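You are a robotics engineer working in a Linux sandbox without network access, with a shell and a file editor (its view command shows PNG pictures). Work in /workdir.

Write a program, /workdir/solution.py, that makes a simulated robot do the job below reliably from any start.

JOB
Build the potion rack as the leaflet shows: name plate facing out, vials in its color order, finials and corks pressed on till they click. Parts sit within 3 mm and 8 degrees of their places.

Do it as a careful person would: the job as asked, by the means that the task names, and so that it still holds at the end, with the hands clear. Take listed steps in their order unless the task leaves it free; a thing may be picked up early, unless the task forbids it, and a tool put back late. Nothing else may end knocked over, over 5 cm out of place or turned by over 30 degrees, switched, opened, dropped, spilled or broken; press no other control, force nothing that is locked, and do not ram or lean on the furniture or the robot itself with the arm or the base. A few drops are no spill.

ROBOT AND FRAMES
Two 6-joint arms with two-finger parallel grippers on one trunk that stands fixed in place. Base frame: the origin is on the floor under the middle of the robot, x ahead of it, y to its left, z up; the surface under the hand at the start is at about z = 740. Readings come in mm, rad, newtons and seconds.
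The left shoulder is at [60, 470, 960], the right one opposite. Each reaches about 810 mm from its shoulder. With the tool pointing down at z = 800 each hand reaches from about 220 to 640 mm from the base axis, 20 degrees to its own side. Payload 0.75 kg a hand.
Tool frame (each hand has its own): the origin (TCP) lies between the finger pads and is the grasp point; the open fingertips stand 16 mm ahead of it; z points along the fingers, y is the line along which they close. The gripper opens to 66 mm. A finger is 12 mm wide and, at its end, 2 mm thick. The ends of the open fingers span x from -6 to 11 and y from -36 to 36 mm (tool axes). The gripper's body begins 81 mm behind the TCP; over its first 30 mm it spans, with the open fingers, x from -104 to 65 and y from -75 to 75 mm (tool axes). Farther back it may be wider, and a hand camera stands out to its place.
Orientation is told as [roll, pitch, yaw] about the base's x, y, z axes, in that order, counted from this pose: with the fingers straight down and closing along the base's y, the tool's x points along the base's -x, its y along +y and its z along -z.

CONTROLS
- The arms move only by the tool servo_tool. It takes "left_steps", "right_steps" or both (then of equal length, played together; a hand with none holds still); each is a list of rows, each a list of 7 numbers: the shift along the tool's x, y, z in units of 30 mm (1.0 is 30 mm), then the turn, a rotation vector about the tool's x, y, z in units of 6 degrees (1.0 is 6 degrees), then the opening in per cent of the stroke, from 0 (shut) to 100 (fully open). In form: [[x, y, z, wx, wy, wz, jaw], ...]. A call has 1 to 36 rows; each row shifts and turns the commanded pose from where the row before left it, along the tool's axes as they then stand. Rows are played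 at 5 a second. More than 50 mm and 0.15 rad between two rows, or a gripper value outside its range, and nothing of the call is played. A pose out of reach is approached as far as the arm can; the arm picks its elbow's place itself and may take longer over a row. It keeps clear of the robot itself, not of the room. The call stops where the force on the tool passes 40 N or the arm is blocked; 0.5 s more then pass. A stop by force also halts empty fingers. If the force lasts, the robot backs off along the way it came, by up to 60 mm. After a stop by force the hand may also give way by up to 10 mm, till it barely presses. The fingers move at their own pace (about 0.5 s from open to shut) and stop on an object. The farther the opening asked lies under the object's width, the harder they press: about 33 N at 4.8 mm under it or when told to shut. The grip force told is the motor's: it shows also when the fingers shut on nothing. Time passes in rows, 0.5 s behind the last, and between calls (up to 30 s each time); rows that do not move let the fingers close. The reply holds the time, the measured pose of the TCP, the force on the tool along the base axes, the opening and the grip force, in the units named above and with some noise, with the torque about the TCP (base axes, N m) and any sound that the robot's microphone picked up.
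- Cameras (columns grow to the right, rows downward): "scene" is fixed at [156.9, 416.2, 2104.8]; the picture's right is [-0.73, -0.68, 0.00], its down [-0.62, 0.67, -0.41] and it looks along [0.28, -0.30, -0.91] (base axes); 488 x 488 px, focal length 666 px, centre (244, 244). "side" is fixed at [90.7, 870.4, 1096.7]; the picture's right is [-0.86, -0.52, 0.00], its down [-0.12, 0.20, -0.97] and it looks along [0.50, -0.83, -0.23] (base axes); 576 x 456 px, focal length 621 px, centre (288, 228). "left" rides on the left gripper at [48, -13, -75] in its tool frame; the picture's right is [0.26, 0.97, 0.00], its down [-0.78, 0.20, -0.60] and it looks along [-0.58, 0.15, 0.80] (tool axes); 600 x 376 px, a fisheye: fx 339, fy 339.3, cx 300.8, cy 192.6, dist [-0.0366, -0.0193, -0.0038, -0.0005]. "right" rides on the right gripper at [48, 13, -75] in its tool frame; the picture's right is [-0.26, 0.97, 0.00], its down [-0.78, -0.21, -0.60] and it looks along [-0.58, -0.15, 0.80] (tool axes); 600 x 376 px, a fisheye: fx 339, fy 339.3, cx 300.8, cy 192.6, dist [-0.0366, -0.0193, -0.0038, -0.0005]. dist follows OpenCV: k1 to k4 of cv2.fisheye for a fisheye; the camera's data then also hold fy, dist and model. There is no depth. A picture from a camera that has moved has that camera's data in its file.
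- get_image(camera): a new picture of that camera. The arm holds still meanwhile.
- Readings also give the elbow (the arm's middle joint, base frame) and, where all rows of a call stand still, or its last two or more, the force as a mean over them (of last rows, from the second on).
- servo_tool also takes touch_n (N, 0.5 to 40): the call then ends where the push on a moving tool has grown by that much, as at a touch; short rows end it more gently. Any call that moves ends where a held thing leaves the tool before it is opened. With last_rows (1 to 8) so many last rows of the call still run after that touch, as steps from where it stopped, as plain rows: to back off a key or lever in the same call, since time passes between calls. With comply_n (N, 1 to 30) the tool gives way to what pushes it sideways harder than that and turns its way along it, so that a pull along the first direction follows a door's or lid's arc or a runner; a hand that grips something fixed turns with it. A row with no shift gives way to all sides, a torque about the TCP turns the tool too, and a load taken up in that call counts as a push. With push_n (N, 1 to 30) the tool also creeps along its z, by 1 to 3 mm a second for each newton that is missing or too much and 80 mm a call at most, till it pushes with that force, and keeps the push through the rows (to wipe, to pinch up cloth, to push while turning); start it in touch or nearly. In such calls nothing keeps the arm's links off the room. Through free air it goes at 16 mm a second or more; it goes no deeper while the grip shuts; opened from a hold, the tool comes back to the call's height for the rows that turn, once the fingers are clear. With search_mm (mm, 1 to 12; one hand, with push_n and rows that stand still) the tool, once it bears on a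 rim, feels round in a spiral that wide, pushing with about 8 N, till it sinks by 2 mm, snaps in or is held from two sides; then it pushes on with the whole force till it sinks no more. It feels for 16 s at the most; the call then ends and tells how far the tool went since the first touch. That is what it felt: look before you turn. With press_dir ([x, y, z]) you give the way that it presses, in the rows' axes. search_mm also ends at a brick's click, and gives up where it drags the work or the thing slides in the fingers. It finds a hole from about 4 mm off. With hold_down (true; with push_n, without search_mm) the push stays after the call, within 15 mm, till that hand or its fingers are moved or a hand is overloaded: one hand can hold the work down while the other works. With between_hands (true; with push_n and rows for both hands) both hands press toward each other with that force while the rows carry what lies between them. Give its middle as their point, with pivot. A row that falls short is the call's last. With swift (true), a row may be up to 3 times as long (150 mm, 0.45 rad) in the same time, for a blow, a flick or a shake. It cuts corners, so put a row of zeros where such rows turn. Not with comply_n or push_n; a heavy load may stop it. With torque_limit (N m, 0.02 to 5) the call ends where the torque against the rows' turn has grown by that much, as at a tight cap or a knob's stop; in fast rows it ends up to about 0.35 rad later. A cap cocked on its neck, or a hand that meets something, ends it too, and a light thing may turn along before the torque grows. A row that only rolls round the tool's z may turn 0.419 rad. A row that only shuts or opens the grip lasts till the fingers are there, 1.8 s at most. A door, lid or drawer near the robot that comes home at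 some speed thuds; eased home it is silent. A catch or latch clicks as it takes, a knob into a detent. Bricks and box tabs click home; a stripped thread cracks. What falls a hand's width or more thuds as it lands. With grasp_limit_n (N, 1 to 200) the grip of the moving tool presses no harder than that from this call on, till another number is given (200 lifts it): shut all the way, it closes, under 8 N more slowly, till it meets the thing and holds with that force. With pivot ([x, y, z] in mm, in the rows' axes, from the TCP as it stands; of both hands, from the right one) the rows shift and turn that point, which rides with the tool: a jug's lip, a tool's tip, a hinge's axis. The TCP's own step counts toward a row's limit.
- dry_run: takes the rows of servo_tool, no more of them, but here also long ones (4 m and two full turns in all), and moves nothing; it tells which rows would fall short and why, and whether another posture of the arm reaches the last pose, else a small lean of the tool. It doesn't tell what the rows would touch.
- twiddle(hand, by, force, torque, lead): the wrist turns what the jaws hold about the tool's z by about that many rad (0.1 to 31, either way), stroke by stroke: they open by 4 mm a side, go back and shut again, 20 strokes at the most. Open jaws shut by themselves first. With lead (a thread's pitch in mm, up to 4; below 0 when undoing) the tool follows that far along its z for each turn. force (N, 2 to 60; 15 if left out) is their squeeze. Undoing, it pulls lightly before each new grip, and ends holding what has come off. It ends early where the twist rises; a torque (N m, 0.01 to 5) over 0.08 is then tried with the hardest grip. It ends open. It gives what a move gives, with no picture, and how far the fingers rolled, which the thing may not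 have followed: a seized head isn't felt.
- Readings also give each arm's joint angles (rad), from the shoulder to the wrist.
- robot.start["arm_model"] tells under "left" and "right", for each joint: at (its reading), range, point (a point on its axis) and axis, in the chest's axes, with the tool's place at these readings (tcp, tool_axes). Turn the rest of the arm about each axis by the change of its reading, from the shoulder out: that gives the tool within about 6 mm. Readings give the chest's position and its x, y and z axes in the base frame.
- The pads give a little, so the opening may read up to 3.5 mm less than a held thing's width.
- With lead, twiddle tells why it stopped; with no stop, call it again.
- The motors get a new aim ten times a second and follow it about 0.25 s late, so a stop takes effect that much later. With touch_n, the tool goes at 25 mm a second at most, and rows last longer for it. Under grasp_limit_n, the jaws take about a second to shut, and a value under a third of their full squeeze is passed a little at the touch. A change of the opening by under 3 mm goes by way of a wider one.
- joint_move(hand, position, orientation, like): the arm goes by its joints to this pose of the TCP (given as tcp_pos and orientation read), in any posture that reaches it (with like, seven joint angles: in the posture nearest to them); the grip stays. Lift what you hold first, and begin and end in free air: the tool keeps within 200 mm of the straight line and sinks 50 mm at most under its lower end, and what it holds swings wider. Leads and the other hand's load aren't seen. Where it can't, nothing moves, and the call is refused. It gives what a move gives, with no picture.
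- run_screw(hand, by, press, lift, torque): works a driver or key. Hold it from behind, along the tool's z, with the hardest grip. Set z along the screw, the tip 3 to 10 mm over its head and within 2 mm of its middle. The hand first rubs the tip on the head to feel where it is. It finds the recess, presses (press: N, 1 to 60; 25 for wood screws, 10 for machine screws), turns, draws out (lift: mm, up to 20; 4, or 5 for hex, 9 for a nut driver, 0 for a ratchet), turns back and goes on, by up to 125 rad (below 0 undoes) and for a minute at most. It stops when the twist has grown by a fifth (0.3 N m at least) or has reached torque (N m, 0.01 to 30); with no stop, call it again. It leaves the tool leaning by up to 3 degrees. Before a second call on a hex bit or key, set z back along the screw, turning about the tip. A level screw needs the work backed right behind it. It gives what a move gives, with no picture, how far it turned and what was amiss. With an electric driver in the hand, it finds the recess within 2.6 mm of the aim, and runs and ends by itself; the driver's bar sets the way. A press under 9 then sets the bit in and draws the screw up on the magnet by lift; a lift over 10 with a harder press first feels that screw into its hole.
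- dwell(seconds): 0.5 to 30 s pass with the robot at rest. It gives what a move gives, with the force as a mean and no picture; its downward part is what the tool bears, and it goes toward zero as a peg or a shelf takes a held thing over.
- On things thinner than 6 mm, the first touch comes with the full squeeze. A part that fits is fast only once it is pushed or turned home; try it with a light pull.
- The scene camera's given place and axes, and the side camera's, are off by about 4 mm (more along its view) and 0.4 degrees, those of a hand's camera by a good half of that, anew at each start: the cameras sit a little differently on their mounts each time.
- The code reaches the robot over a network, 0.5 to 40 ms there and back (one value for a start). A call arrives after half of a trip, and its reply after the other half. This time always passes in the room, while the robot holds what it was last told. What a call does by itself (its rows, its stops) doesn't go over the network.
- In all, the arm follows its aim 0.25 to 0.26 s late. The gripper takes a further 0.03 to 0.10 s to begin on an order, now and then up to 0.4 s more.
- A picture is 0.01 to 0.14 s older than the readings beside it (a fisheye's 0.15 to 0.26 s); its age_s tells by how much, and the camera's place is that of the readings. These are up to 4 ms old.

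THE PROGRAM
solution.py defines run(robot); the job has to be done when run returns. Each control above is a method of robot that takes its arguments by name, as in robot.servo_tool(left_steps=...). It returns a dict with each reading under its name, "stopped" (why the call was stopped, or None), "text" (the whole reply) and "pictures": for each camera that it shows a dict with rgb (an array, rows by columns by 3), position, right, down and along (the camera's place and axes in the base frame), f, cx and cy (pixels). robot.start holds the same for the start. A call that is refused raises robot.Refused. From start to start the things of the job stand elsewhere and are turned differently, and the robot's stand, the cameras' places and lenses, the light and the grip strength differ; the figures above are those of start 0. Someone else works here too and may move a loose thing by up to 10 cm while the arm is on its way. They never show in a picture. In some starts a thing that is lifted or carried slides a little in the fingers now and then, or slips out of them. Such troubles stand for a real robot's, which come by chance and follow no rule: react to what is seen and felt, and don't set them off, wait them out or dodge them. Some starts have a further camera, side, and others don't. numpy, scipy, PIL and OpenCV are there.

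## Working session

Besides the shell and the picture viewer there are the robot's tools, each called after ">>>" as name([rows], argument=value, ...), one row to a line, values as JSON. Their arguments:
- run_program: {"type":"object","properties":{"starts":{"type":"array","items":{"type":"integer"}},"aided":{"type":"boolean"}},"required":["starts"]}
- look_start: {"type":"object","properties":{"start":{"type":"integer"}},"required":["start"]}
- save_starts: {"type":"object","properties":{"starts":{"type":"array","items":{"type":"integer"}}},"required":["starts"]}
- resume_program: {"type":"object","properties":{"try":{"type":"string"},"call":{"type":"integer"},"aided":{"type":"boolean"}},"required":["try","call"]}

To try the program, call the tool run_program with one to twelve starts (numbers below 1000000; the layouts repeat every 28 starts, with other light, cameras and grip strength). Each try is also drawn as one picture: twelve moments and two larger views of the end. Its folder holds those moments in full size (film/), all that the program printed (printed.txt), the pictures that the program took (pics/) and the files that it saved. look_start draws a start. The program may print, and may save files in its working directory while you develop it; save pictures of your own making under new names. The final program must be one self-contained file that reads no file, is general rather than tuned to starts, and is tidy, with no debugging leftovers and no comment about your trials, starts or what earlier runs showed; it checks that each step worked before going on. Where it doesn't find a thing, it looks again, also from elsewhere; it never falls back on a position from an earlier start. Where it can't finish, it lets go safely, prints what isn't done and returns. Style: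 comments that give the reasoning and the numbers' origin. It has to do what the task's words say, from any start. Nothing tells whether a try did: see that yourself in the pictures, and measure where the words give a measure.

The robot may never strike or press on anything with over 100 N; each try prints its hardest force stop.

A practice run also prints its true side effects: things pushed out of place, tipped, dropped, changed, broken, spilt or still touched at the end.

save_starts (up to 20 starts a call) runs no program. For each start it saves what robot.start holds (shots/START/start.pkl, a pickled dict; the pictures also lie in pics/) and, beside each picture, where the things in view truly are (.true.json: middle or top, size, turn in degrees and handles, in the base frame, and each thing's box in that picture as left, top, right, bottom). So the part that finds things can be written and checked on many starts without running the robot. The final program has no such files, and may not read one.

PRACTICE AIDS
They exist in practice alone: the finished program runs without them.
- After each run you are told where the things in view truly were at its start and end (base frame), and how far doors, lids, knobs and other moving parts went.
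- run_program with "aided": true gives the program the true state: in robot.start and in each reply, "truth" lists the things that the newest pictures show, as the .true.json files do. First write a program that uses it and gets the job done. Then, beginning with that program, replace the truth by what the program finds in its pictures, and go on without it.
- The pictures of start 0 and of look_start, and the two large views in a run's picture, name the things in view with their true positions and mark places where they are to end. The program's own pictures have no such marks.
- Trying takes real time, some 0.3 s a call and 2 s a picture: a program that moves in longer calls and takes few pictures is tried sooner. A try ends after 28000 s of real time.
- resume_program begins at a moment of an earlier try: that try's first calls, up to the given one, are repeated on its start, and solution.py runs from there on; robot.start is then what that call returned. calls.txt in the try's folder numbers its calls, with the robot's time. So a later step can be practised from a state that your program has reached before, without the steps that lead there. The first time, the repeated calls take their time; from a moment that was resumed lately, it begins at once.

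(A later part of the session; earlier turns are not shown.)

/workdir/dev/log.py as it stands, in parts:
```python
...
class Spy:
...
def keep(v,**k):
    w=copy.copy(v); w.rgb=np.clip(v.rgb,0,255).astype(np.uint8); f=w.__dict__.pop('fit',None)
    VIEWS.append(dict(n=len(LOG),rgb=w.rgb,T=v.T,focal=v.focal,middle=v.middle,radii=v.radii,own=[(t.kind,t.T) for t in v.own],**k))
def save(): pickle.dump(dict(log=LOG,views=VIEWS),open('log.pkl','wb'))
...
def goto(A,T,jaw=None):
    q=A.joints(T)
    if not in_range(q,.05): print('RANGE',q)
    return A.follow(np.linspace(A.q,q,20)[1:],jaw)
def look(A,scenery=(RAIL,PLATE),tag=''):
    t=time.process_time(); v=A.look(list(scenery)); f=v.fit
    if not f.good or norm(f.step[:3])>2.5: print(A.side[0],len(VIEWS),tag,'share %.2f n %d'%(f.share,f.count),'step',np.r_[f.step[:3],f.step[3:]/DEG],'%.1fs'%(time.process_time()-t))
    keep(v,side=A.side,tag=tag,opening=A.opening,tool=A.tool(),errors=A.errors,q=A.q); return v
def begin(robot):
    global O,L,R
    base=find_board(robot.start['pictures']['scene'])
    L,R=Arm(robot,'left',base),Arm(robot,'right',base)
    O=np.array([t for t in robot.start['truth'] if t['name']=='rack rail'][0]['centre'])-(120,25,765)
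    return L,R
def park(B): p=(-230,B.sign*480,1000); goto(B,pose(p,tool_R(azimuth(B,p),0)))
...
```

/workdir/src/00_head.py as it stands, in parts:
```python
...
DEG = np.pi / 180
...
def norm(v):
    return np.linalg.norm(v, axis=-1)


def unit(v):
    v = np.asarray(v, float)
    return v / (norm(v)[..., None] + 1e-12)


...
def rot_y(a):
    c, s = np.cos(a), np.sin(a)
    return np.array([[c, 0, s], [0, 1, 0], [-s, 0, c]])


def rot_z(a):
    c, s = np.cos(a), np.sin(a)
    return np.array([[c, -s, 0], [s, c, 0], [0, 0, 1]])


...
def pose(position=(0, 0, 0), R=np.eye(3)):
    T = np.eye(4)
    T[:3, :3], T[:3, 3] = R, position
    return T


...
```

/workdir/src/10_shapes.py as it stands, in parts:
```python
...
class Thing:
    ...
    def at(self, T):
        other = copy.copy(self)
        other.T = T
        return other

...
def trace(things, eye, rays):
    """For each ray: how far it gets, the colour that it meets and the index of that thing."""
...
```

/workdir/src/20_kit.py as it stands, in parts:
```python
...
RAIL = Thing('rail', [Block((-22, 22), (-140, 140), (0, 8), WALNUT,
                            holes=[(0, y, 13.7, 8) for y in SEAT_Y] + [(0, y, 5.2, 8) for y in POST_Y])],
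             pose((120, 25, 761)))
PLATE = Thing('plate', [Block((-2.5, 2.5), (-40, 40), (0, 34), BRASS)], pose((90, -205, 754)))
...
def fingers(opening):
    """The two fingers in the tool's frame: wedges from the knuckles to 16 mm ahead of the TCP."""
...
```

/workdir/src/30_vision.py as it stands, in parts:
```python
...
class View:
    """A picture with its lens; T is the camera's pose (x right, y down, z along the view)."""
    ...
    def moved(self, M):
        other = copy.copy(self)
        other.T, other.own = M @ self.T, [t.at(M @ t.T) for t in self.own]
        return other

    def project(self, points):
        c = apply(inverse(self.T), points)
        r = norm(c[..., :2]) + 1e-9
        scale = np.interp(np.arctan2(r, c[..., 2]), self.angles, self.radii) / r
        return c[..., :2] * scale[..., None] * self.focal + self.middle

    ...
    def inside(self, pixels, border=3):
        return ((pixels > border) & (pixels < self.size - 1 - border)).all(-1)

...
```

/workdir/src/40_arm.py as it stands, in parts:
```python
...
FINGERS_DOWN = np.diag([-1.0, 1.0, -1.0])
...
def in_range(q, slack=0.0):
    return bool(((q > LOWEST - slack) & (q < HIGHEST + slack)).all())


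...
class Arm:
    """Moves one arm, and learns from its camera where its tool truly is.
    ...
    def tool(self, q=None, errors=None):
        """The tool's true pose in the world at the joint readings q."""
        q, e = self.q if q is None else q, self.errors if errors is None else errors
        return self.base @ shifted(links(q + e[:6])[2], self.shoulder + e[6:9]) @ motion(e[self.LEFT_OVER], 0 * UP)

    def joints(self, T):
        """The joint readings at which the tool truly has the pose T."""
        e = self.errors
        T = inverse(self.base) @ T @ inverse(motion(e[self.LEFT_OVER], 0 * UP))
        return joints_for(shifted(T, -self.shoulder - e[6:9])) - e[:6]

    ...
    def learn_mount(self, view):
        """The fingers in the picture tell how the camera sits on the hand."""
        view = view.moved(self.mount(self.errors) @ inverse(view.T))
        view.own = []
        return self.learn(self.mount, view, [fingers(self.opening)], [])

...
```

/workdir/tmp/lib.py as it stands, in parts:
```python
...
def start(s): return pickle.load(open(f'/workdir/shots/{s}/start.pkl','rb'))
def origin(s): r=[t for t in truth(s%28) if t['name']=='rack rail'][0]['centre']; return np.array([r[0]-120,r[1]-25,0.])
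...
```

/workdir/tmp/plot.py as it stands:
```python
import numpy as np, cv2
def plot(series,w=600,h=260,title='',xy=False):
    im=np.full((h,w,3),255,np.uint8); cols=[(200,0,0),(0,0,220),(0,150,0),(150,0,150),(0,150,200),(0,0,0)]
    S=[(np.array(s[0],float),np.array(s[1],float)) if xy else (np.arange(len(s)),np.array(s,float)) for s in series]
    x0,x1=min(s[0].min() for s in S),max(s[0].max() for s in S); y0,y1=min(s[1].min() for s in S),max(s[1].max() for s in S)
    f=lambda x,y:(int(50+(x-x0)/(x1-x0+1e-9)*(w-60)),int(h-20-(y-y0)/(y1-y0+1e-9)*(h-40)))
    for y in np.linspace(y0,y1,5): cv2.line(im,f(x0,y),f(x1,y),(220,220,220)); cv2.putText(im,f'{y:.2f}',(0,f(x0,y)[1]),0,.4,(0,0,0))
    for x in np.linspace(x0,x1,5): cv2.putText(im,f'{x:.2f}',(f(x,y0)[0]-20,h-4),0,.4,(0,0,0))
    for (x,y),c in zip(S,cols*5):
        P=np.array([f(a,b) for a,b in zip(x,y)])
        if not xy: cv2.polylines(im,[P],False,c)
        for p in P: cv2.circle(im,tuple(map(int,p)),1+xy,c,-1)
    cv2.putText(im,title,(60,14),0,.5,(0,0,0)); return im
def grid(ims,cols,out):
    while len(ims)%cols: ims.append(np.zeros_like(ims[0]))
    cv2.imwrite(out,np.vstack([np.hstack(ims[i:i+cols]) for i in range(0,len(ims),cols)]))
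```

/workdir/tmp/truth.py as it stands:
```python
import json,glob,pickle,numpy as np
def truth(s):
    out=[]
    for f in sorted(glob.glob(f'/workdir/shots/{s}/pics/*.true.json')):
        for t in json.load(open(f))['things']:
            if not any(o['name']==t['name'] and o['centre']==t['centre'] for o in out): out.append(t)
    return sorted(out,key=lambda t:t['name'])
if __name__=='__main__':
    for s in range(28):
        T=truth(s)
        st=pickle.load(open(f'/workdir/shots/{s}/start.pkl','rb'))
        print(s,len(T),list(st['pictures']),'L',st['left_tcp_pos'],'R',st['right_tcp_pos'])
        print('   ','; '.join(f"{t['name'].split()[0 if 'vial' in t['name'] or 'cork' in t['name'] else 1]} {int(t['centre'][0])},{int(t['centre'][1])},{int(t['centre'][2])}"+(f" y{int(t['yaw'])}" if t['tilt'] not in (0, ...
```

```bash
cd /workdir && cat dev/log.py && cat tmp/lib.py tmp/build.py && cat dev/e5.py
```

```text
# ---- dev logging
import pickle,time
np.set_printoptions(precision=2,suppress=True,linewidth=200)
LOG=[]
class Spy:
    def __init__(s,robot): s.r=robot; s.start=robot.start; s.Refused=robot.Refused; s.n=0; s.real=0; s.truth=robot.start.get('truth')
    def __getattr__(s,name):
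        def call(**k):
            t=time.time(); r=getattr(s.r,name)(**k); s.n+=1; s.real+=time.time()-t
            if r.get('truth'): s.truth=r['truth']
            LOG.append(dict(n=s.n,name=name,args=k,r={a:b for a,b in r.items() if a!='pictures'},real=time.time()-t)); return r
        return call
VIEWS=[]
def keep(v,**k):
    w=copy.copy(v); w.rgb=np.clip(v.rgb,0,255).astype(np.uint8); f=w.__dict__.pop('fit',None)
    VIEWS.append(dict(n=len(LOG),rgb=w.rgb,T=v.T,focal=v.focal,middle=v.middle,radii=v.radii,own=[(t.kind,t.T) for t in v.own],**k))
def save(): pickle.dump(dict(log=LOG,views=VIEWS),open('log.pkl','wb'))
def tool_R(yaw,tilt,roll=0): return rot_z(yaw)@rot_y(-tilt)@FINGERS_DOWN@rot_z(roll)
def azimuth(A,p): d=np.array(p)-apply(A.base,A.shoulder); return np.arctan2(d[1],d[0])
def goto(A,T,jaw=None):
    q=A.joints(T)
    if not in_range(q,.05): print('RANGE',q)
    return A.follow(np.linspace(A.q,q,20)[1:],jaw)
def look(A,scenery=(RAIL,PLATE),tag=''):
    t=time.process_time(); v=A.look(list(scenery)); f=v.fit
    if not f.good or norm(f.step[:3])>2.5: print(A.side[0],len(VIEWS),tag,'share %.2f n %d'%(f.share,f.count),'step',np.r_[f.step[:3],f.step[3:]/DEG],'%.1fs'%(time.process_time()-t))
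    keep(v,side=A.side,tag=tag,opening=A.opening,tool=A.tool(),errors=A.errors,q=A.q); return v
def begin(robot):
    global O,L,R
    base=find_board(robot.start['pictures']['scene'])
    L,R=Arm(robot,'left',base),Arm(robot,'right',base)
    O=np.array([t for t in robot.start['truth'] if t['name']=='rack rail'][0]['centre'])-(120,25,765)
    return L,R
def park(B): p=(-230,B.sign*480,1000); goto(B,pose(p,tool_R(azimuth(B,p),0)))
def calib(A):
    s=A.sign
    for p,tilt,dy in(((-130,s*130,960),0,0),((-60,s*60,930),15,0),((-20,s*330,940),0,-1.2)):
        goto(A,pose(p,tool_R(azimuth(A,p)+s*dy,tilt*DEG))); v=A.look([RAIL,PLATE]); A.learn_mount(v)
def grip(A,jaw,n=1,**k): A.play([A.aim]*n,jaw,**k)
def extra(r): return [l for l in r['text'].split('\n') if not l.startswith(('left','right','chest','t:'))]
def pick(A,p,tilt,dy=0,jaw=50,**k):
    Rm=tool_R(azimuth(A,p)+dy,tilt*DEG); T=pose(p,Rm)@pose((-3,0,0))
    goto(A,shifted(T,UP*110),66); A.follow(A.line(T@pose((0,0,-45)))); look(A,tag='pre')
    A.follow(A.line(T),jaw,speed=15); e=A.settle(T); look(A,tag='at'); grip(A,0,**k); 
    print('picked',e[:3],A.opening,A.reply[A.side+'_finger_force'],extra(A.reply)); return A.tool()
PAD=np.array([3.,0,9])
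def take(A,thing,h,Rm,jaw=50,high=900,scen=()):
    "grasp thing at local point h"
    p=apply(thing.T,h); T=pose(p,Rm)@pose(-PAD); pre=T@pose((0,0,-45))
    if A.tool()[2,3]<high-20: A.follow(A.line(shifted(A.tool(),UP*(high-A.tool()[2,3]))))
    goto(A,shifted(pre,UP*max(0,high-pre[2,3])),66); A.follow(A.line(pre)); look(A,scen,tag='pre')
    A.follow(A.line(T),jaw,speed=15); e=A.settle(T); grip(A,0)
    G=inverse(A.tool())@thing.T; G[1,3]-=apply(G,h)[1]; A.load=thing.at(G)
    print('took',thing.kind,e[:3],A.opening,A.reply[A.side+'_finger_force'],extra(A.reply))
def err(A,goal): return difference(A.tool()@A.load.T,goal)
def put(A,goal,depth,high,off=(0,0),scen=(),push=None,search=5,release=True):
    T=shifted(goal,(*off,0))@inverse(A.load.T); here=A.tool()
    A.follow(A.line(shifted(here,UP*(high-here[2,3]))),speed=25); look(A,scen,tag='lifted')
    goto(A,shifted(T,UP*max(high-T[2,3],depth+10))); look(A,scen,tag='over')
    H=shifted(T,UP*(depth+5)); A.follow(A.line(H),speed=15); look(A,scen,tag='hover'); e=A.settle(H,A.load.T[:3,3],(.6,.6,2,.6)); print('  hover',e[:3],e[3:]/DEG,A.opening)
    s=A.follow(A.line(shifted(T,-UP*1)),speed=5); e=err(A,goal); print('  down',e[:3],e[3:]/DEG,A.reply[A.side+'_ft_force'],s,extra(A.reply))
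    if e[2]>1.5 or push:
        k=dict(search_mm=search) if search and (e[2]>depth-2 or not push) else {}
        t=A.reply['t']; s=A.play([A.aim]*(2 if k else 10),push_n=push or 8,press_dir=(-A.tool()[2,:3]).tolist(),**k); e=err(A,goal); A.aim=A.q+lead(A.q,0)
        print('  push',k,e[:3],e[3:]/DEG,A.reply[A.side+'_ft_force'],s,extra(A.reply),'%.1fs'%(A.reply['t']-t))
    look(A,scen,tag='in')
    if release:
        grip(A,A.opening+8,2); A.load=None; print('  open',difference(A.tool(),T)[:3],extra(A.reply))
        A.follow(A.line(A.tool()@pose((0,0,-45))),speed=12); print('  out',difference(A.tool(),T@pose((0,0,-45)))[:3]); grip(A,66); look(A,scen,tag='after')
def turned(A,thing,place,dy=0):
    "goal pose of a round part, so that the tool points away from the shoulder"
    yaw=azimuth(A,place)+dy; G=A.load.T; x=G[:3,:3].T@(-1,0,0.)
    return pose(place,rot_z(yaw-np.arctan2(x[1],x[0])))
def observe(B,c,dist=250,tilt=20,dy=0):
    Rm=tool_R(azimuth(B,c)+dy,tilt*DEG); cam=pose((0,0,0),Rm)@B.nominal_mount
    goto(B,pose(c-dist*cam[:3,2]-cam[:3,3],Rm),66)
def both(A,B,scen,tag,**k):
    a=look(A,scen,tag); b=look(B,[*scen,A.load.at(A.tool()@A.load.T),fingers(A.opening).at(A.tool())],tag+'*')
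    for v in VIEWS[-2:]: v.update(part=A.tool()@A.load.T,kind=A.load.kind,wtool=A.tool(),wopen=A.opening,**k)
    return a,b
def arc(A,point):
    J=slopes_of(lambda q:A.tool(q)@pose(point),A.q)[:3,1]; return J/J[2],J[2]
def dip(A,point,z,rows=3):
    "shoulder alone, to height z"
    d=(z-apply(A.tool(),point)[2])/arc(A,point)[1]; aims=[]
    for k in range(1,rows+1):
        a=A.aim.copy(); a[1]=A.q[1]+d*k/rows+lead(A.q,np.sign(d))[1]; aims.append(a)
    return A.play(aims+aims[-1:])
import glob,pickle,sys,time,json
for _f in sorted(glob.glob('/workdir/src/*.py')): exec(compile(open(_f).read(),_f,'exec'))
np.set_printoptions(precision=2,suppress=True,linewidth=200)
sys.path.append('/workdir/tmp')
from plot import plot,grid
from truth import truth
def start(s): return pickle.load(open(f'/workdir/shots/{s}/start.pkl','rb'))
def origin(s): r=[t for t in truth(s%28) if t['name']=='rack rail'][0]['centre']; return np.array([r[0]-120,r[1]-25,0.])
def read_pose(r,h): return pose(r[h+'_tcp_pos'],Rotation.from_euler('xyz',r[h+'_orientation']).as_matrix()@np.diag([-1.,1,-1]))
def draw(v,fits=(),sc=1,box=None,gamma=1,text=None):
    x0,y0,x1,y1=box or (0,0,*v.size)
    M=np.array([[sc,0,(0.5-x0)*sc-.5],[0,sc,(0.5-y0)*sc-.5]],np.float32)
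    im=cv2.warpAffine((255*(np.clip(v.rgb,0,255)/255)**gamma).astype(np.uint8),M,(int((x1-x0)*sc),int((y1-y0)*sc)),flags=cv2.INTER_CUBIC)
    for f in fits:
        if hasattr(f,'found'):
            for q,g in zip(f.pixels,f.found): cv2.circle(im,tuple(np.rint((q+.5-(x0,y0))*sc-.5).astype(int)),1,(0,255,0) if g else(255,0,0),-1)
    if text: cv2.putText(im,text,(3,14),0,.45,(0,0,0),3);cv2.putText(im,text,(3,14),0,.45,(255,255,0))
    return im[...,::-1].copy()
def load(run):
    d=pickle.load(open(glob.glob(f'/workdir/runs/{run}*/log.pkl')[0],'rb')); V=[]
    for e in d['views']:
        v=View.__new__(View); v.__dict__.update(e); v.rgb=e['rgb'].astype(np.float32); v.size=np.array(v.rgb.shape[1::-1]); v.angles=np.linspace(0,1.35,2000)
        v.own=[fingers(e['opening']).at(T) for k,T in e['own'] if k=='fingers']; V.append(v)
    return d['log'],V
def crop(v,c,half=50,px=400,R=None):
    "a pinhole view at c, upright in the world"
    z=unit(np.array(c)-v.eye); x=unit(np.cross(z,UP if R is None else R)); y=np.cross(z,x); g=(np.arange(px)+.5-px/2)*2*half/px
    P=np.array(c)+g[None,:,None]*x+g[:,None,None]*y
    im=cv2.remap(v.rgb,v.project(P).astype(np.float32),None,cv2.INTER_CUBIC)
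    def proj(X): d=np.asarray(X)-v.eye; d=d*(norm(np.array(c)-v.eye)/(d@z))[...,None]; return np.stack([d@x,d@y],-1)*px/2/half+px/2-.5
    return np.clip(im,0,255).astype(np.uint8)[...,::-1].copy(),proj
KINDS={t.kind:t for t in(RAIL,PLATE,POST,FINIAL,STOPPER,*VIALS.values())}
def overlay(v,things,sc=1,box=None,gamma=.8,text=None,col=(0,255,255)):
    im=draw(v,sc=sc,box=box,gamma=gamma,text=text); x0,y0=(box or (0,0))[:2]
    for t in things:
        for s in t.looks:
            e=s.edges(apply(inverse(t.T),v.eye))
            if not len(e): continue
            P=apply(t.T,e[:,:3]); P=P[trace([t],v.eye,unit(P-v.eye))[0]>norm(P-v.eye)-1.5]
            for q in v.project(P): cv2.circle(im,tuple(np.rint((q+.5-(x0,y0))*sc-.5).astype(int)),0 if sc<1.5 else 1,col,-1)
    return im
import glob,sys
out=''.join(open(f).read() for f in sorted(glob.glob('/workdir/src/*.py')) if not any(x in f for x in sys.argv[2:]))
if len(sys.argv)>1 and sys.argv[1]!='-': out+='\n\n'+open(sys.argv[1]).read()
compile(out,'solution.py','exec'); open('/workdir/solution.py','w').write(out); print(len(out.splitlines()),'lines')
exec(open('/workdir/dev/log.py').read())
def run(robot):
    robot=Spy(robot); t0=time.time()
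    L,R=begin(robot); D={}
    try:
      park(R); A=L
      p=(-30,60,900); goto(A,pose(p,tool_R(azimuth(A,p),20*DEG))); A.look([RAIL,PLATE])
      c=A.aim.copy(); c=A.q+lead(A.q,0); m=np.array([.5,0,1,1,1,1])*DEG
      def rec(tag,aims): A.play(aims); D.setdefault(tag,[]).append((np.array(aims),A.q.copy(),A.reply['left_mean force'] if 'left_mean force' in A.reply else A.reply['left_ft_force'],A.reply['left_moment'],A.tool()))
      for k in range(16):
          a=c+m*(0 if k<6 else (k-5)*.04); rec('again',[a-m*1.3,a-m*1.3,a,a])
      for k in range(14):
          a=c+m*(0 if k<5 else (k-4)*.04); rec('again1',[a-m*1.6,a,a])
      for k in range(14):
          a=c+m*(0 if k<5 else (k-4)*.04); rec('dither',[a-m*1.4,a+m*1.1,a-m*.8,a+m*.6,a-m*.4,a+m*.2,a])
      for amp in(.4,.5,.6,.7,.8,.9,1,1.2):
          for s in(1,1,-1,-1):
              a=A.q+lead(A.q,0); a[1]=A.aim[1]; rec('pulse',[a+m*amp*s,a,a])
      for p,tilt,dy in(((-90,70,751),40,0),((-90,70,751),0,0),((-90,70,751),30,1.3)):
          Rm=tool_R(azimuth(A,p)+dy,tilt*DEG); T=pose(p,Rm)@pose((-8 if tilt else -3,0,-16))
          goto(A,shifted(T,UP*140),0); A.look([RAIL,PLATE]); A.follow(A.line(shifted(T,UP*4)),speed=20); A.follow(A.line(shifted(T,-UP*1)),speed=4)
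          q0=A.q.copy(); J=slopes_of(lambda q:A.tool(q)@pose((5,0,16)),q0)[:3]; K=np.array([200,157,200,40,40,14])*1000.; rad=np.array([np.cos(q0[0]),np.sin(q0[0]),0]); tan=np.cross(UP,rad)
          for F in(-UP*2,-UP*8,-UP*16,-UP*24,-UP*24+rad*6,-UP*24-rad*6,-UP*24+tan*6,-UP*24-tan*6,-UP*24,-UP*12,-UP*2):
              a=q0+lead(q0,np.sign(J.T@F))+J.T@F/K; rec(f'press{tilt}',[(A.aim+a)/2,a,a,a,a]); 
          A.follow(A.line(shifted(T,UP*140)),speed=20)
    finally:
        pickle.dump(D,open('d.pkl','wb')); save(); print('calls',robot.n,'real',robot.real,time.time()-t0,'sim',L.reply['t'],R.reply['t'])
```

```bash
cd /workdir && python3 tmp/truth.py | head -60; ls runs runs/*009* start0/pics shots/0 shots/0/pics; cat tmp/truth.py tmp/plot.py
```

```text
0 16 ['scene', 'right', 'left', 'side'] L [344.3, 73.3, 963.5] R [368.0, -196.1, 1026.4]
    finial 663,-292,766; finial 445,20,766; blue 738,368,784; cork 336,-182,752 T180; cork 561,-294,763; cork 419,-330,752; cork 341,-47,752; cork 562,-195,763; green 425,255,795; plate 620,-170,771 y-90; purple 587,270,795; rail 650,60,765 y-90; red 349,191,784; post 352,252,773; post 357,133,773; yellow 519,406,784
1 16 ['scene', 'right', 'left', 'side'] L [321.7, 145.8, 1005.7] R [333.0, -116.2, 999.6]
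    finial 317,-114,766; finial 626,-153,752 y95 T90; blue 326,424,784; cork 296,-278,763; cork 329,26,763; cork 611,-179,752; cork 236,-157,752 T180; cork 464,-344,752; green 479,261,795; plate 520,-170,771 y-90; purple 316,190,795; rail 550,60,765 y-90; red 332,278,795; post 425,396,773; post 611,355,773; yellow 252,221,784
2 16 ['scene', 'right', 'left', 'side'] L [336.0, 107.2, 1032.7] R [316.5, -157.1, 1023.4]
    finial 340,-167,766; finial 613,-243,766; blue 291,-30,784; cork 350,14,763; cork 702,-283,752; cork 657,-224,752; cork 514,-361,752; cork 658,-317,752; green 415,352,784; plate 570,-220,771 y-90; purple 475,237,795; rail 600,10,765 y-90; red 696,237,784; post 365,-126,784; post 517,162,784; yellow 547,332,792 y53 T24
3 16 ['scene', 'right', 'left', 'side'] L [321.2, 145.7, 1032.8] R [384.8, -159.4, 985.1]
    finial 282,-52,766; finial 625,-233,755; blue 252,58,784; cork 584,-136,763; cork 575,-293,763; cork 269,-315,752; cork 280,-154,763; cork 400,-311,752; green 292,210,795; plate 520,-170,771 y-90; purple 563,269,795; rail 550,60,765 y-90; red 248,118,784; post 321,375,773; post 604,344,773; yellow 500,172,795
4 16 ['scene', 'right', 'left', 'side'] L [335.6, 108.1, 1021.8] R [360.3, -209.5, 1002.6]
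    finial 607,-212,766; finial 338,-118,766; blue 311,370,784; cork 387,-62,763; cork 440,-144,763; cork 552,-77,763; cork 395,-177,763; cork 600,-122,763; green 476,206,795; plate 570,-170,771 y-90; purple 297,291,784; rail 600,60,765 y-90; red 541,237,795; post 361,-24,784; post 699,314,773; yellow 415,215,795
5 16 ['scene', 'right', 'left', 'side'] L [342.2, 83.4, 1006.8] R [355.0, -219.2, 990.6]
    finial 433,-29,766; finial 420,-214,766; blue 498,321,753 y-2 T90; cork 487,-430,752; cork 342,-117,752; cork 378,-276,763; cork 569,-443,752; cork 600,-190,763; green 559,315,753 y2 T90; plate 620,-270,771 y-90; purple 395,309,784; rail 650,-40,765 y-90; red 638,145,795; post 367,-49,773; post 345,127,773; yellow 361,207,784
6 16 ['scene', 'right', 'left', 'side'] L [336.0, 106.4, 1037.6] R [362.4, -206.8, 1047.6]
    finial 527,-315,766; finial 670,-276,766; blue 401,188,795; cork 338,-77,752; cork 336,-161,752; cork 749,-371,752; cork 557,-416,752; cork 584,-274,763; green 466,298,784; plate 620,-270,771 y-90; purple 436,-99,795; rail 650,-40,765 y-90; red 665,153,795; post 385,44,784; post 344,167,773; yellow 425,82,795
7 16 ['scene', 'right', 'left', 'side'] L [272.6, 95.6, 1064.2] R [350.3, -227.2, 997.6]
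    finial 339,-105,766; finial 659,-155,755; blue 690,202,777 y-65 T50; cork 349,88,763; cork 403,-313,752; cork 626,-206,763; cork 507,-220,763; cork 575,-290,763; green 392,362,795; plate 570,-170,771 y-90; purple 605,240,795; rail 600,60,765 y-90; red 687,315,784; post 401,185,784; post 303,182,773; yellow 455,411,784
8 16 ['scene', 'right', 'left', 'side'] L [287.7, 14.8, 1037.0] R [373.0, -281.3, 1080.4]
    finial 317,-388,755; finial 429,-332,766; blue 688,260,784; cork 500,-385,752 T180; cork 327,-336,763; cork 428,-381,752; cork 313,-72,752; cork 359,-139,763; green 609,180,795; plate 570,-220,771 y-90; purple 299,243,784; rail 600,10,765 y-90; red 556,233,795; post 337,202,784; post 393,46,784; yellow 382,-20,795
9 16 ['scene', 'right', 'left', 'side'] L [331.5, 121.5, 1014.2] R [319.0, -151.8, 1035.3]
    finial 621,-250,752 y-95 T90; finial 357,-319,755; blue 508,280,795; cork 407,-334,752 T180; cork 245,-213,752; cork 608,-175,750 y-156 T67; cork 468,-147,763; cork 554,-136,763; green 629,272,784; plate 520,-170,771 y-90; purple 258,211,784; rail 550,60,765 y-90; red 565,234,795; post 307,393,773; post 315,239,784; yellow 456,399,784
10 16 ['scene', 'right', 'left', 'side'] L [377.3, 178.1, 988.7] R [372.5, -186.1, 1015.7]
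    finial 474,-214,766; finial 448,-328,755; blue 308,301,784; cork 512,-166,763; cork 350,-170,763; cork 348,-110,763; cork 376,-51,763; cork 682,-112,752 T180; green 676,342,784; plate 570,-170,771 y-90; purple 380,27,795; rail 600,60,765 y-90; red 331,134,795; post 313,188,773; post 319,239,773; yellow 330,60,795
11 16 ['scene', 'right', 'left', 'side'] L [347.1, 59.5, 963.5] R [433.8, -327.7, 1034.7]
    finial 601,-270,766; finial 529,-274,766; blue 452,186,795; cork 402,-171,763; cork 312,-204,752; cork 314,-372,752; cork 401,-235,763; cork 507,-455,752; green 434,279,784; plate 570,-270,771 y-90; purple 619,167,795; rail 600,-40,765 y-90; red 435,319,784; post 359,147,784; post 543,-51,784; yellow 303,-66,784
12 16 ['scene', 'right', 'left', 'side'] L [380.5, 169.6, 964.3] R [388.1, -150.4, 964.2]
    finial 347,-86,766; finial 333,-366,752 y-2 T90; blue 487,245,795; cork 606,-151,752; cork 425,-212,763; cork 266,-142,752 y113 T4; cork 342,-38,763; cork 353,-143,763; green 572,253,795; plate 520,-170,771 y-90; purple 301,387,784; rail 550,60,765 y-90; red 622,354,784; post 288,9,784; post 343,142,784; yellow 334,91,795
13 16 ['scene', 'right', 'left', 'side'] L [336.1, 107.1, 1029.9] R [345.6, -234.2, 1048.2]
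    finial 347,-136,766; finial 349,-245,766; blue 535,199,795; cork 322,-386,752; cork 371,-371,752; cork 422,-374,752; cork 341,-178,763; cork 543,-93,763; green 356,45,795; plate 570,-220,771 y-90; purple 331,238,795; rail 600,10,765 y-90; red 314,339,784; post 291,186,773; post 466,232,784; yellow 364,1,795
14 16 ['scene', 'right', 'left', 'side'] L [349.9, 35.0, 990.7] R [395.5, -352.1, 1072.1]
    finial 492,-342,766; finial 657,-337,755; blue 544,58,795; cork 444,-198,763; cork 315,-118,752 y-104 T3; cork 296,-204,752; cork 519,-385,752; cork 306,-296,752; green 366,82,795; plate 570,-220,771 y-90; purple 373,201,795; rail 600,10,765 y-90; red 471,347,784; post 539,110,784; post 304,-9,773; yellow 603,221,795
15 16 ['scene', 'right', 'left', 'side'] L [343.2, 77.6, 963.6] R [367.8, -196.4, 1000.0]
    finial 431,-232,766; finial 370,-49,766; blue 515,340,784; cork 300,-294,752; cork 383,-108,763; cork 534,-263,763; cork 685,-292,752 T180; cork 382,-174,763; green 542,134,795; plate 570,-220,771 y-90; purple 474,155,795; rail 600,10,765 y-90; red 396,55,795; post 376,203,784; post 289,150,773; yellow 400,351,784
16 16 ['scene', 'right', 'left', 'side'] L [283.9, 50.9, 1051.5] R [333.7, -300.3, 1042.3]
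    finial 388,-401,755; finial 348,-78,766; blue 297,241,784; cork 360,-187,763; cork 395,-73,763; cork 553,-117,763; cork 687,-317,752; cork 626,-218,763; green 355,140,795; plate 570,-220,771 y-90; purple 517,220,795; rail 600,10,765 y-90; red 689,104,757 y98 T85; post 691,261,750 y-93 T90; post 384,-16,784; yellow 357,217,795
17 16 ['scene', 'right', 'left', 'side'] L [340.0, 92.6, 1031.9] R [422.1, -342.9, 994.4]
    finial 352,-126,755; finial 347,-422,755; blue 357,34,784; cork 348,-73,752; cork 387,-293,763; cork 431,-209,763; cork 420,-138,763; cork 530,-414,752; green 573,155,795; plate 620,-270,771 y-90; purple 410,160,795; rail 650,-40,765 y-90; red 720,248,784; post 626,158,784; post 451,281,773; yellow 686,168,795
18 16 ['scene', 'right', 'left', 'side'] L [332.2, 119.5, 1022.3] R [320.7, -147.0, 1042.8]
    finial 312,-235,755; finial 332,35,766; blue 356,334,784; cork 429,-332,763; cork 481,-182,763; cork 531,-226,763; cork 392,-373,752; cork 369,-164,763; green 442,349,784; plate 570,-220,771 y-90; purple 386,33,795; rail 600,10,765 y-90; red 335,196,795; post 368,-53,784; post 382,131,784; yellow 592,332,792 y-66 T21
19 16 ['scene', 'right', 'left', 'side'] L [361.7, 208.6, 1048.1] R [278.9, -70.5, 1063.2]
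    finial 576,-130,766; finial 282,-60,766; blue 409,216,795; cork 332,-309,750 y-66 T64; cork 410,-156,763; cork 614,-241,752; cork 339,-180,763; cork 621,70,750 y89 T90; green 526,265,795; plate 520,-170,771 y-90; purple 556,382,792 y12 T21; rail 550,60,765 y-90; red 317,251,795; post 292,379,773; post 348,412,750 y-2 T90; yellow 325,-17,795
20 16 ['scene', 'right', 'left', 'side'] L [339.2, 96.7, 1021.7] R [371.1, -190.8, 1016.3]
    finial 289,-67,755; finial 338,-171,766; blue 526,411,753 y-173 T90; cork 349,-112,763; cork 620,-287,763; cork 657,-105,752; cork 469,-343,752; cork 695,-222,752; green 531,254,795; plate 570,-170,771 y-90; purple 473,413,784; rail 600,60,765 y-90; red 364,245,795; post 688,145,753 y-99 T82; post 304,117,773; yellow 374,397,784
21 16 ['scene', 'right', 'left', 'side'] L [321.1, 722.5, 1060.0] R [320.1, -148.7, 1036.9]
    finial 344,-310,755; finial 294,-12,755; blue 537,267,795; cork 474,-137,763; cork 401,53,763; cork 359,-54,763; cork 331,-240,763; cork 671,-114,750 y-86 T90; green 605,325,798; plate 570,-170,771 y-90; purple 358,271,795; rail 600,60,765 y-90; red 590,268,795; post 488,327,787; post 663,252,773; yellow 360,77,795
22 16 ['scene', 'right', 'left', 'side'] L [282.3, 59.9, 1042.7] R [363.1, -205.2, 1052.5]
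    finial 299,-295,755; finial 621,-264,766; blue 366,162,795; cork 430,-187,763; cork 388,-386,752; cork 364,-344,763; cork 390,-119,763; cork 543,-108,763; green 558,221,795; plate 570,-220,771 y-90; purple 297,211,784; rail 600,10,765 y-90; red 489,359,784; post 300,71,773; post 681,235,773; yellow 367,229,795
23 16 ['scene', 'right', 'left', 'side'] L [335.0, 109.8, 991.3] R [412.4, -286.2, 1042.2]
    finial 409,-258,766; finial 380,-70,766; blue 427,167,795; cork 329,-232,763; cork 531,-340,763; cork 304,-343,752; cork 612,-211,763; cork 608,-269,763; green 616,220,795; plate 570,-220,771 y-90; purple 411,349,784; rail 600,10,765 y-90; red 332,344,784; post 311,169,773; post 563,205,784; yellow 301,98,784
24 16 ['scene', 'right', 'left', 'side'] L [334.7, 112.1, 1042.5] R [309.6, -170.1, 1074.2]
    finial 293,73,755; finial 517,-344,766; blue 395,-42,795; cork 635,-168,763; cork 315,-165,752 y-15 T4; cork 676,-303,752; cork 314,-361,752; cork 446,-203,763; green 684,230,784; plate 570,-220,771 y-90; purple 306,346,784; rail 600,10,765 y-90; red 383,53,795; post 316,249,773; post 619,228,784; yellow 365,310,795
25 16 ['scene', 'right', 'left', 'side'] L [331.7, 121.5, 1048.7] R [406.5, -279.9, 1001.7]
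    finial 368,-135,766; finial 335,-76,766; blue 383,-29,795; cork 681,-339,752; cork 401,-393,752; cork 545,-149,763; cork 657,-190,752; cork 626,-277,763; green 505,231,795; plate 570,-220,771 y-90; purple 338,45,795; rail 600,10,765 y-90; red 297,257,784; post 328,198,784; post 447,366,773; yellow 288,360,753 y3 T90
26 16 ['scene', 'right', 'left', 'side'] L [385.7, 157.4, 964.5] R [309.2, -170.5, 1050.9]
    finial 367,-93,766; finial 570,-338,766; blue 388,19,795; cork 333,-168,763; cork 428,-264,763; cork 378,-133,763; cork 637,-205,763; cork 542,-200,763; green 528,206,795; plate 570,-220,771 y-90; purple 513,364,753 y-180 T90; rail 600,10,765 y-90; red 399,335,784; post 300,88,773; post 653,285,773; yellow 341,202,795
27 16 ['scene', 'right', 'left', 'side'] L [332.1, 119.1, 1051.9] R [394.9, -276.2, 1061.5]
    finial 460,-256,766; finial 382,-83,766; blue 644,282,795; cork 307,-228,752; cork 548,-142,763; cork 544,-55,763; cork 349,-371,750 y-175 T90; cork 625,-278,763; green 389,341,784; plate 570,-220,771 y-90; purple 326,331,784; rail 600,10,765 y-90; red 363,33,795; post 354,-16,784; post 361,187,784; yellow 291,15,784
runs:
003_start0
004_start0
005_start3
006_start4
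007_start4
008_start4
009_start4
010_start22
010_start4

runs/009_start4:
calls.txt
film
film.png
log.pkl
pics
printed.txt
solution.py

shots/0:
pics
start.pkl

shots/0/pics:
000_left.json
000_left.png
000_left.true.json
000_right.json
000_right.png
000_right.true.json
000_scene.json
000_scene.png
000_scene.true.json
000_side.json
000_side.png
000_side.true.json

start0/pics:
000_left.json
000_left.png
000_right.json
000_right.png
000_scene.json
000_scene.png
000_side.json
000_side.png
import json,glob,pickle,numpy as np
def truth(s):
    out=[]
    for f in sorted(glob.glob(f'/workdir/shots/{s}/pics/*.true.json')):
        for t in json.load(open(f))['things']:
            if not any(o['name']==t['name'] and o['centre']==t['centre'] for o in out): out.append(t)
    return sorted(out,key=lambda t:t['name'])
if __name__=='__main__':
    for s in range(28):
        T=truth(s)
        st=pickle.load(open(f'/workdir/shots/{s}/start.pkl','rb'))
        print(s,len(T),list(st['pictures']),'L',st['left_tcp_pos'],'R',st['right_tcp_pos'])
        print('   ','; '.join(f"{t['name'].split()[0 if 'vial' in t['name'] or 'cork' in t['name'] else 1]} {int(t['centre'][0])},{int(t['centre'][1])},{int(t['centre'][2])}"+(f" y{int(t['yaw'])}" if t['tilt'] not in (0,180) or t['name'] in('name plate','rack rail') else '')+(f" T{t['tilt']}" if t['tilt'] else '') for t in T))
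import numpy as np, cv2
def plot(series,w=600,h=260,title='',xy=False):
    im=np.full((h,w,3),255,np.uint8); cols=[(200,0,0),(0,0,220),(0,150,0),(150,0,150),(0,150,200),(0,0,0)]
    S=[(np.array(s[0],float),np.array(s[1],float)) if xy else (np.arange(len(s)),np.array(s,float)) for s in series]
    x0,x1=min(s[0].min() for s in S),max(s[0].max() for s in S); y0,y1=min(s[1].min() for s in S),max(s[1].max() for s in S)
    f=lambda x,y:(int(50+(x-x0)/(x1-x0+1e-9)*(w-60)),int(h-20-(y-y0)/(y1-y0+1e-9)*(h-40)))
    for y in np.linspace(y0,y1,5): cv2.line(im,f(x0,y),f(x1,y),(220,220,220)); cv2.putText(im,f'{y:.2f}',(0,f(x0,y)[1]),0,.4,(0,0,0))
    for x in np.linspace(x0,x1,5): cv2.putText(im,f'{x:.2f}',(f(x,y0)[0]-20,h-4),0,.4,(0,0,0))
    for (x,y),c in zip(S,cols*5):
        P=np.array([f(a,b) for a,b in zip(x,y)])
        if not xy: cv2.polylines(im,[P],False,c)
        for p in P: cv2.circle(im,tuple(map(int,p)),1+xy,c,-1)
    cv2.putText(im,title,(60,14),0,.5,(0,0,0)); return im
def grid(ims,cols,out):
    while len(ims)%cols: ims.append(np.zeros_like(ims[0]))
    cv2.imwrite(out,np.vstack([np.hstack(ims[i:i+cols]) for i in range(0,len(ims),cols)]))
```

View /workdir/start0/pics/000_scene.png

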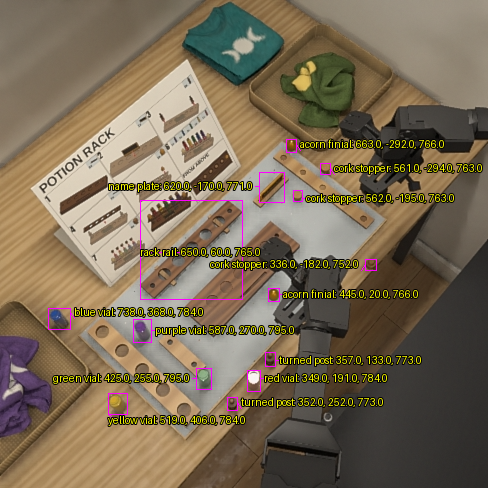

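View /workdir/start0/pics/000_side.png

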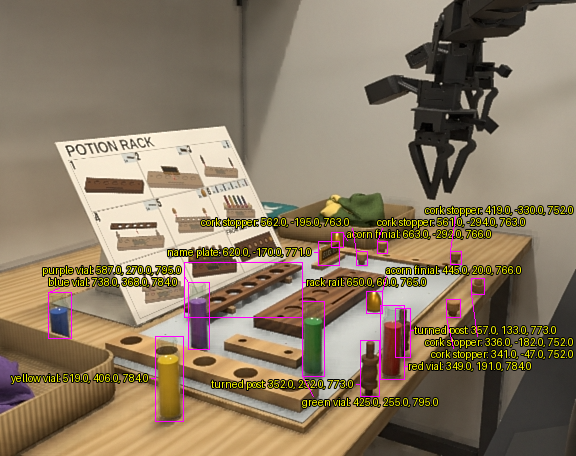

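```bash
cd /workdir && cat > tmp/t20.py <<'E'
exec(open('tmp/lib.py').read())
def tool_R(yaw,tilt,roll=0): return rot_z(yaw)@rot_y(-tilt)@FINGERS_DOWN@rot_z(roll)
P=[]
for s in range(28):
    o=origin(s)
    for t in truth(s):
        if 'rail' not in t['name'] and 'plate' not in t['name']: P.append(np.array(t['centre'])-o)
P=np.array(P); print(P.min(0),P.max(0))
class Rb: pass
VP=[(-270,70,950,0,0),(-260,290,950,0,0),(-170,450,950,-60,0),(10,470,950,-65,0),(-60,290,950,15,0),(-70,90,950,20,5),(-190,40,950,75,0)]
cells=np.stack(np.meshgrid(np.arange(-200,281,10),np.arange(-500,501,10),[760.],indexing='ij'),-1)[:,:,0]
cnt=np.zeros(cells.shape[:2])
for s in(0,1,5):
  st=start(s); r=Rb(); r.start=st
  for side in('left','right'):
    A=Arm(r,side,pose(-origin(s))); v=View(st['pictures'][side])
    for x,y,z,yaw,tilt in VP:
        T=pose((x,A.sign*y,z),tool_R(A.sign*yaw*DEG,tilt*DEG)); q=A.joints(T)
        if not in_range(q,-.08): print(s,side,x,y,q)
        if s==0:
            v.T=T@A.nominal_mount; c=cells.reshape(-1,3); d=norm(c-v.eye)
            ok=v.inside(v.project(c),10)&(trace([fingers(66).at(T)],v.eye,unit(c-v.eye))[0]>d)&(d<450); cnt+=ok.reshape(cnt.shape)
im=cv2.applyColorMap((np.minimum(cnt,6)*42).astype(np.uint8)[::-1,::-1].copy(),cv2.COLORMAP_JET); im=cv2.resize(im,None,fx=10,fy=10,interpolation=0)
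for p in P: cv2.circle(im,(int(505-p[1]),int(285-p[0])),3,(255,255,255),-1);cv2.circle(im,(int(505-p[1]),int(285-p[0])),3,(0,0,0),1)
cv2.imwrite('tmp/a.png',im)
E
OMP_NUM_THREADS=1 python3 tmp/t20.py
```

```text
[-194. -401.  750.] [222. 389. 798.]
5 left -70 90 [-0.87  1.06  0.2   0.09  1.85 -1.19]
```

View /workdir/tmp/a.png

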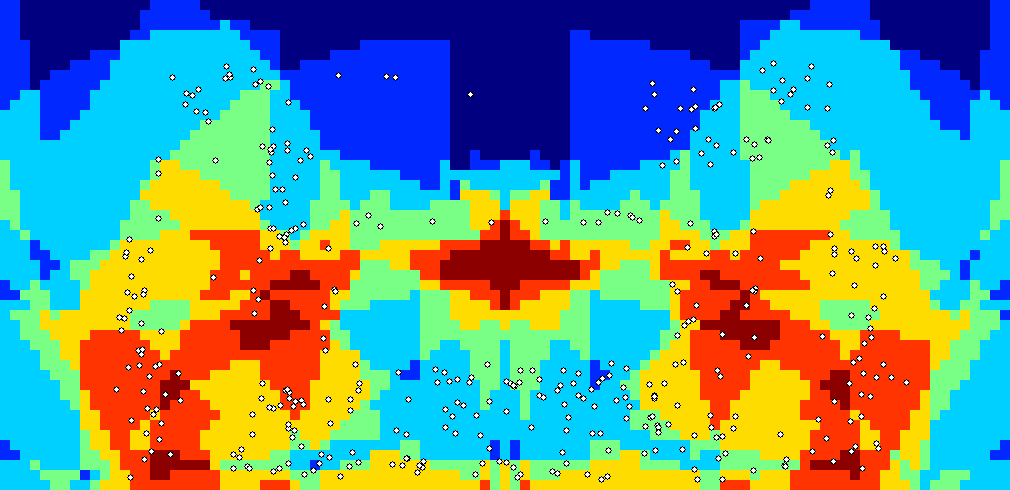

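```bash
cd /workdir && cat > tmp/t20.py <<'E'
exec(open('tmp/lib.py').read())
def tool_R(yaw,tilt,roll=0): return rot_z(yaw)@rot_y(-tilt)@FINGERS_DOWN@rot_z(roll)
class Rb: pass
cells=np.stack(np.meshgrid(np.arange(-200,231,15),np.arange(-405,406,15),[760.],indexing='ij'),-1)[:,:,0]; c=cells.reshape(-1,3)
arms=[]
for s in(0,1,5,6,2):
  st=start(s); r=Rb(); r.start=st
  arms+=[Arm(r,side,pose(-origin(s))) for side in('left','right')]
v=View(start(0)['pictures']['left']); A=arms[0]; C=[];Q=[]
for x,y,z,yaw,tilt in itertools.product(range(-330,81,50),range(0,501,50),(940,),range(-90,91,15),(-15,0,12)):
    if not all(in_range(B.joints(pose((x,B.sign*y,z),tool_R(B.sign*yaw*DEG,tilt*DEG))),-.1) for B in arms): continue
    T=pose((x,y,z),tool_R(yaw*DEG,tilt*DEG)); v.T=T@A.nominal_mount; d=norm(c-v.eye)
    ok=(v.inside(v.project(c),25)&(trace([fingers(66).at(T),fingers(58).at(T)],v.eye,unit(c-v.eye))[0]>d))*np.clip((330/d)**2,0,1.1)
    ok=ok.reshape(cells.shape[:2]); C.append((x,y,z,yaw,tilt)); Q.append((ok+ok[:,::-1]).ravel())
Q=np.array(Q); print(len(Q))
def f(q): return (1-np.exp(-q/1.3)).mean(-1)
ch=[]
for it in range(30):
    if len(ch)==6: ch.pop(0)
    base=Q[ch].sum(0); sc=f(base+Q)
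    for i in ch:
        sc-=0.02*(np.hypot(*(np.array(C)[:,:2]-C[i][:2]).T)<90)
    ch.append(int(sc.argmax()))
print([C[i] for i in ch],f(Q[ch].sum(0)),Q[ch].sum(0).min())
cnt=Q[ch].sum(0).reshape(cells.shape[:2])
im=cv2.applyColorMap((np.minimum(cnt,6)*42).astype(np.uint8)[::-1,::-1].copy(),cv2.COLORMAP_JET); im=cv2.resize(im,None,fx=10,fy=10,interpolation=0)
cv2.imwrite('tmp/a.png',im)
E
time OMP_NUM_THREADS=1 python3 tmp/t20.py
```

```text
2600
[(-180, 250, 940, -75, 12), (-30, 450, 940, -90, 12), (-180, 100, 940, -15, 0), (20, 350, 940, -90, 12), (-130, 450, 940, -90, 12), (70, 450, 940, -90, 12)] 0.9499719769540438 1.7608977242413049
real	0m16.196s
user	0m15.193s
sys	0m0.424s
```

View /workdir/tmp/a.png

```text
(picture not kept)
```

```bash
cd /workdir && cat > dev/e6.py <<'E'
exec(open('/workdir/dev/log.py').read())
VP=[(-180,100,960,-15,0),(-180,250,940,-75,12),(20,330,940,-80,12),(60,450,940,-90,12),(-50,260,940,15,0),(-130,450,940,-90,12),(-250,330,940,0,0)]
def run(robot):
    robot=Spy(robot); t0=time.time()
    L,R=begin(robot)
    try:
      park(R)
      for A in(L,R):
        for k,(x,y,z,yaw,tilt) in enumerate(VP):
            goto(A,pose((x,A.sign*y,z),tool_R(A.sign*yaw*DEG,tilt*DEG))); v=A.look([RAIL,PLATE])
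            keep(v,side=A.side,opening=A.opening,tool=A.tool(),errors=A.errors,q=A.q,share=v.fit.share,count=v.fit.count,step=v.fit.step,base=A.base)
            if k<3: A.learn_mount(v)
        park(A)
      v=View(robot.get_image(camera='scene')['pictures']['scene']).moved(L.base); keep(v,side='scene',opening=0)
    finally:
        save(); print(int(time.time()-t0),int(R.reply['t']))
E
python3 tmp/build.py dev/e6.py
```

```text
786 lines
```

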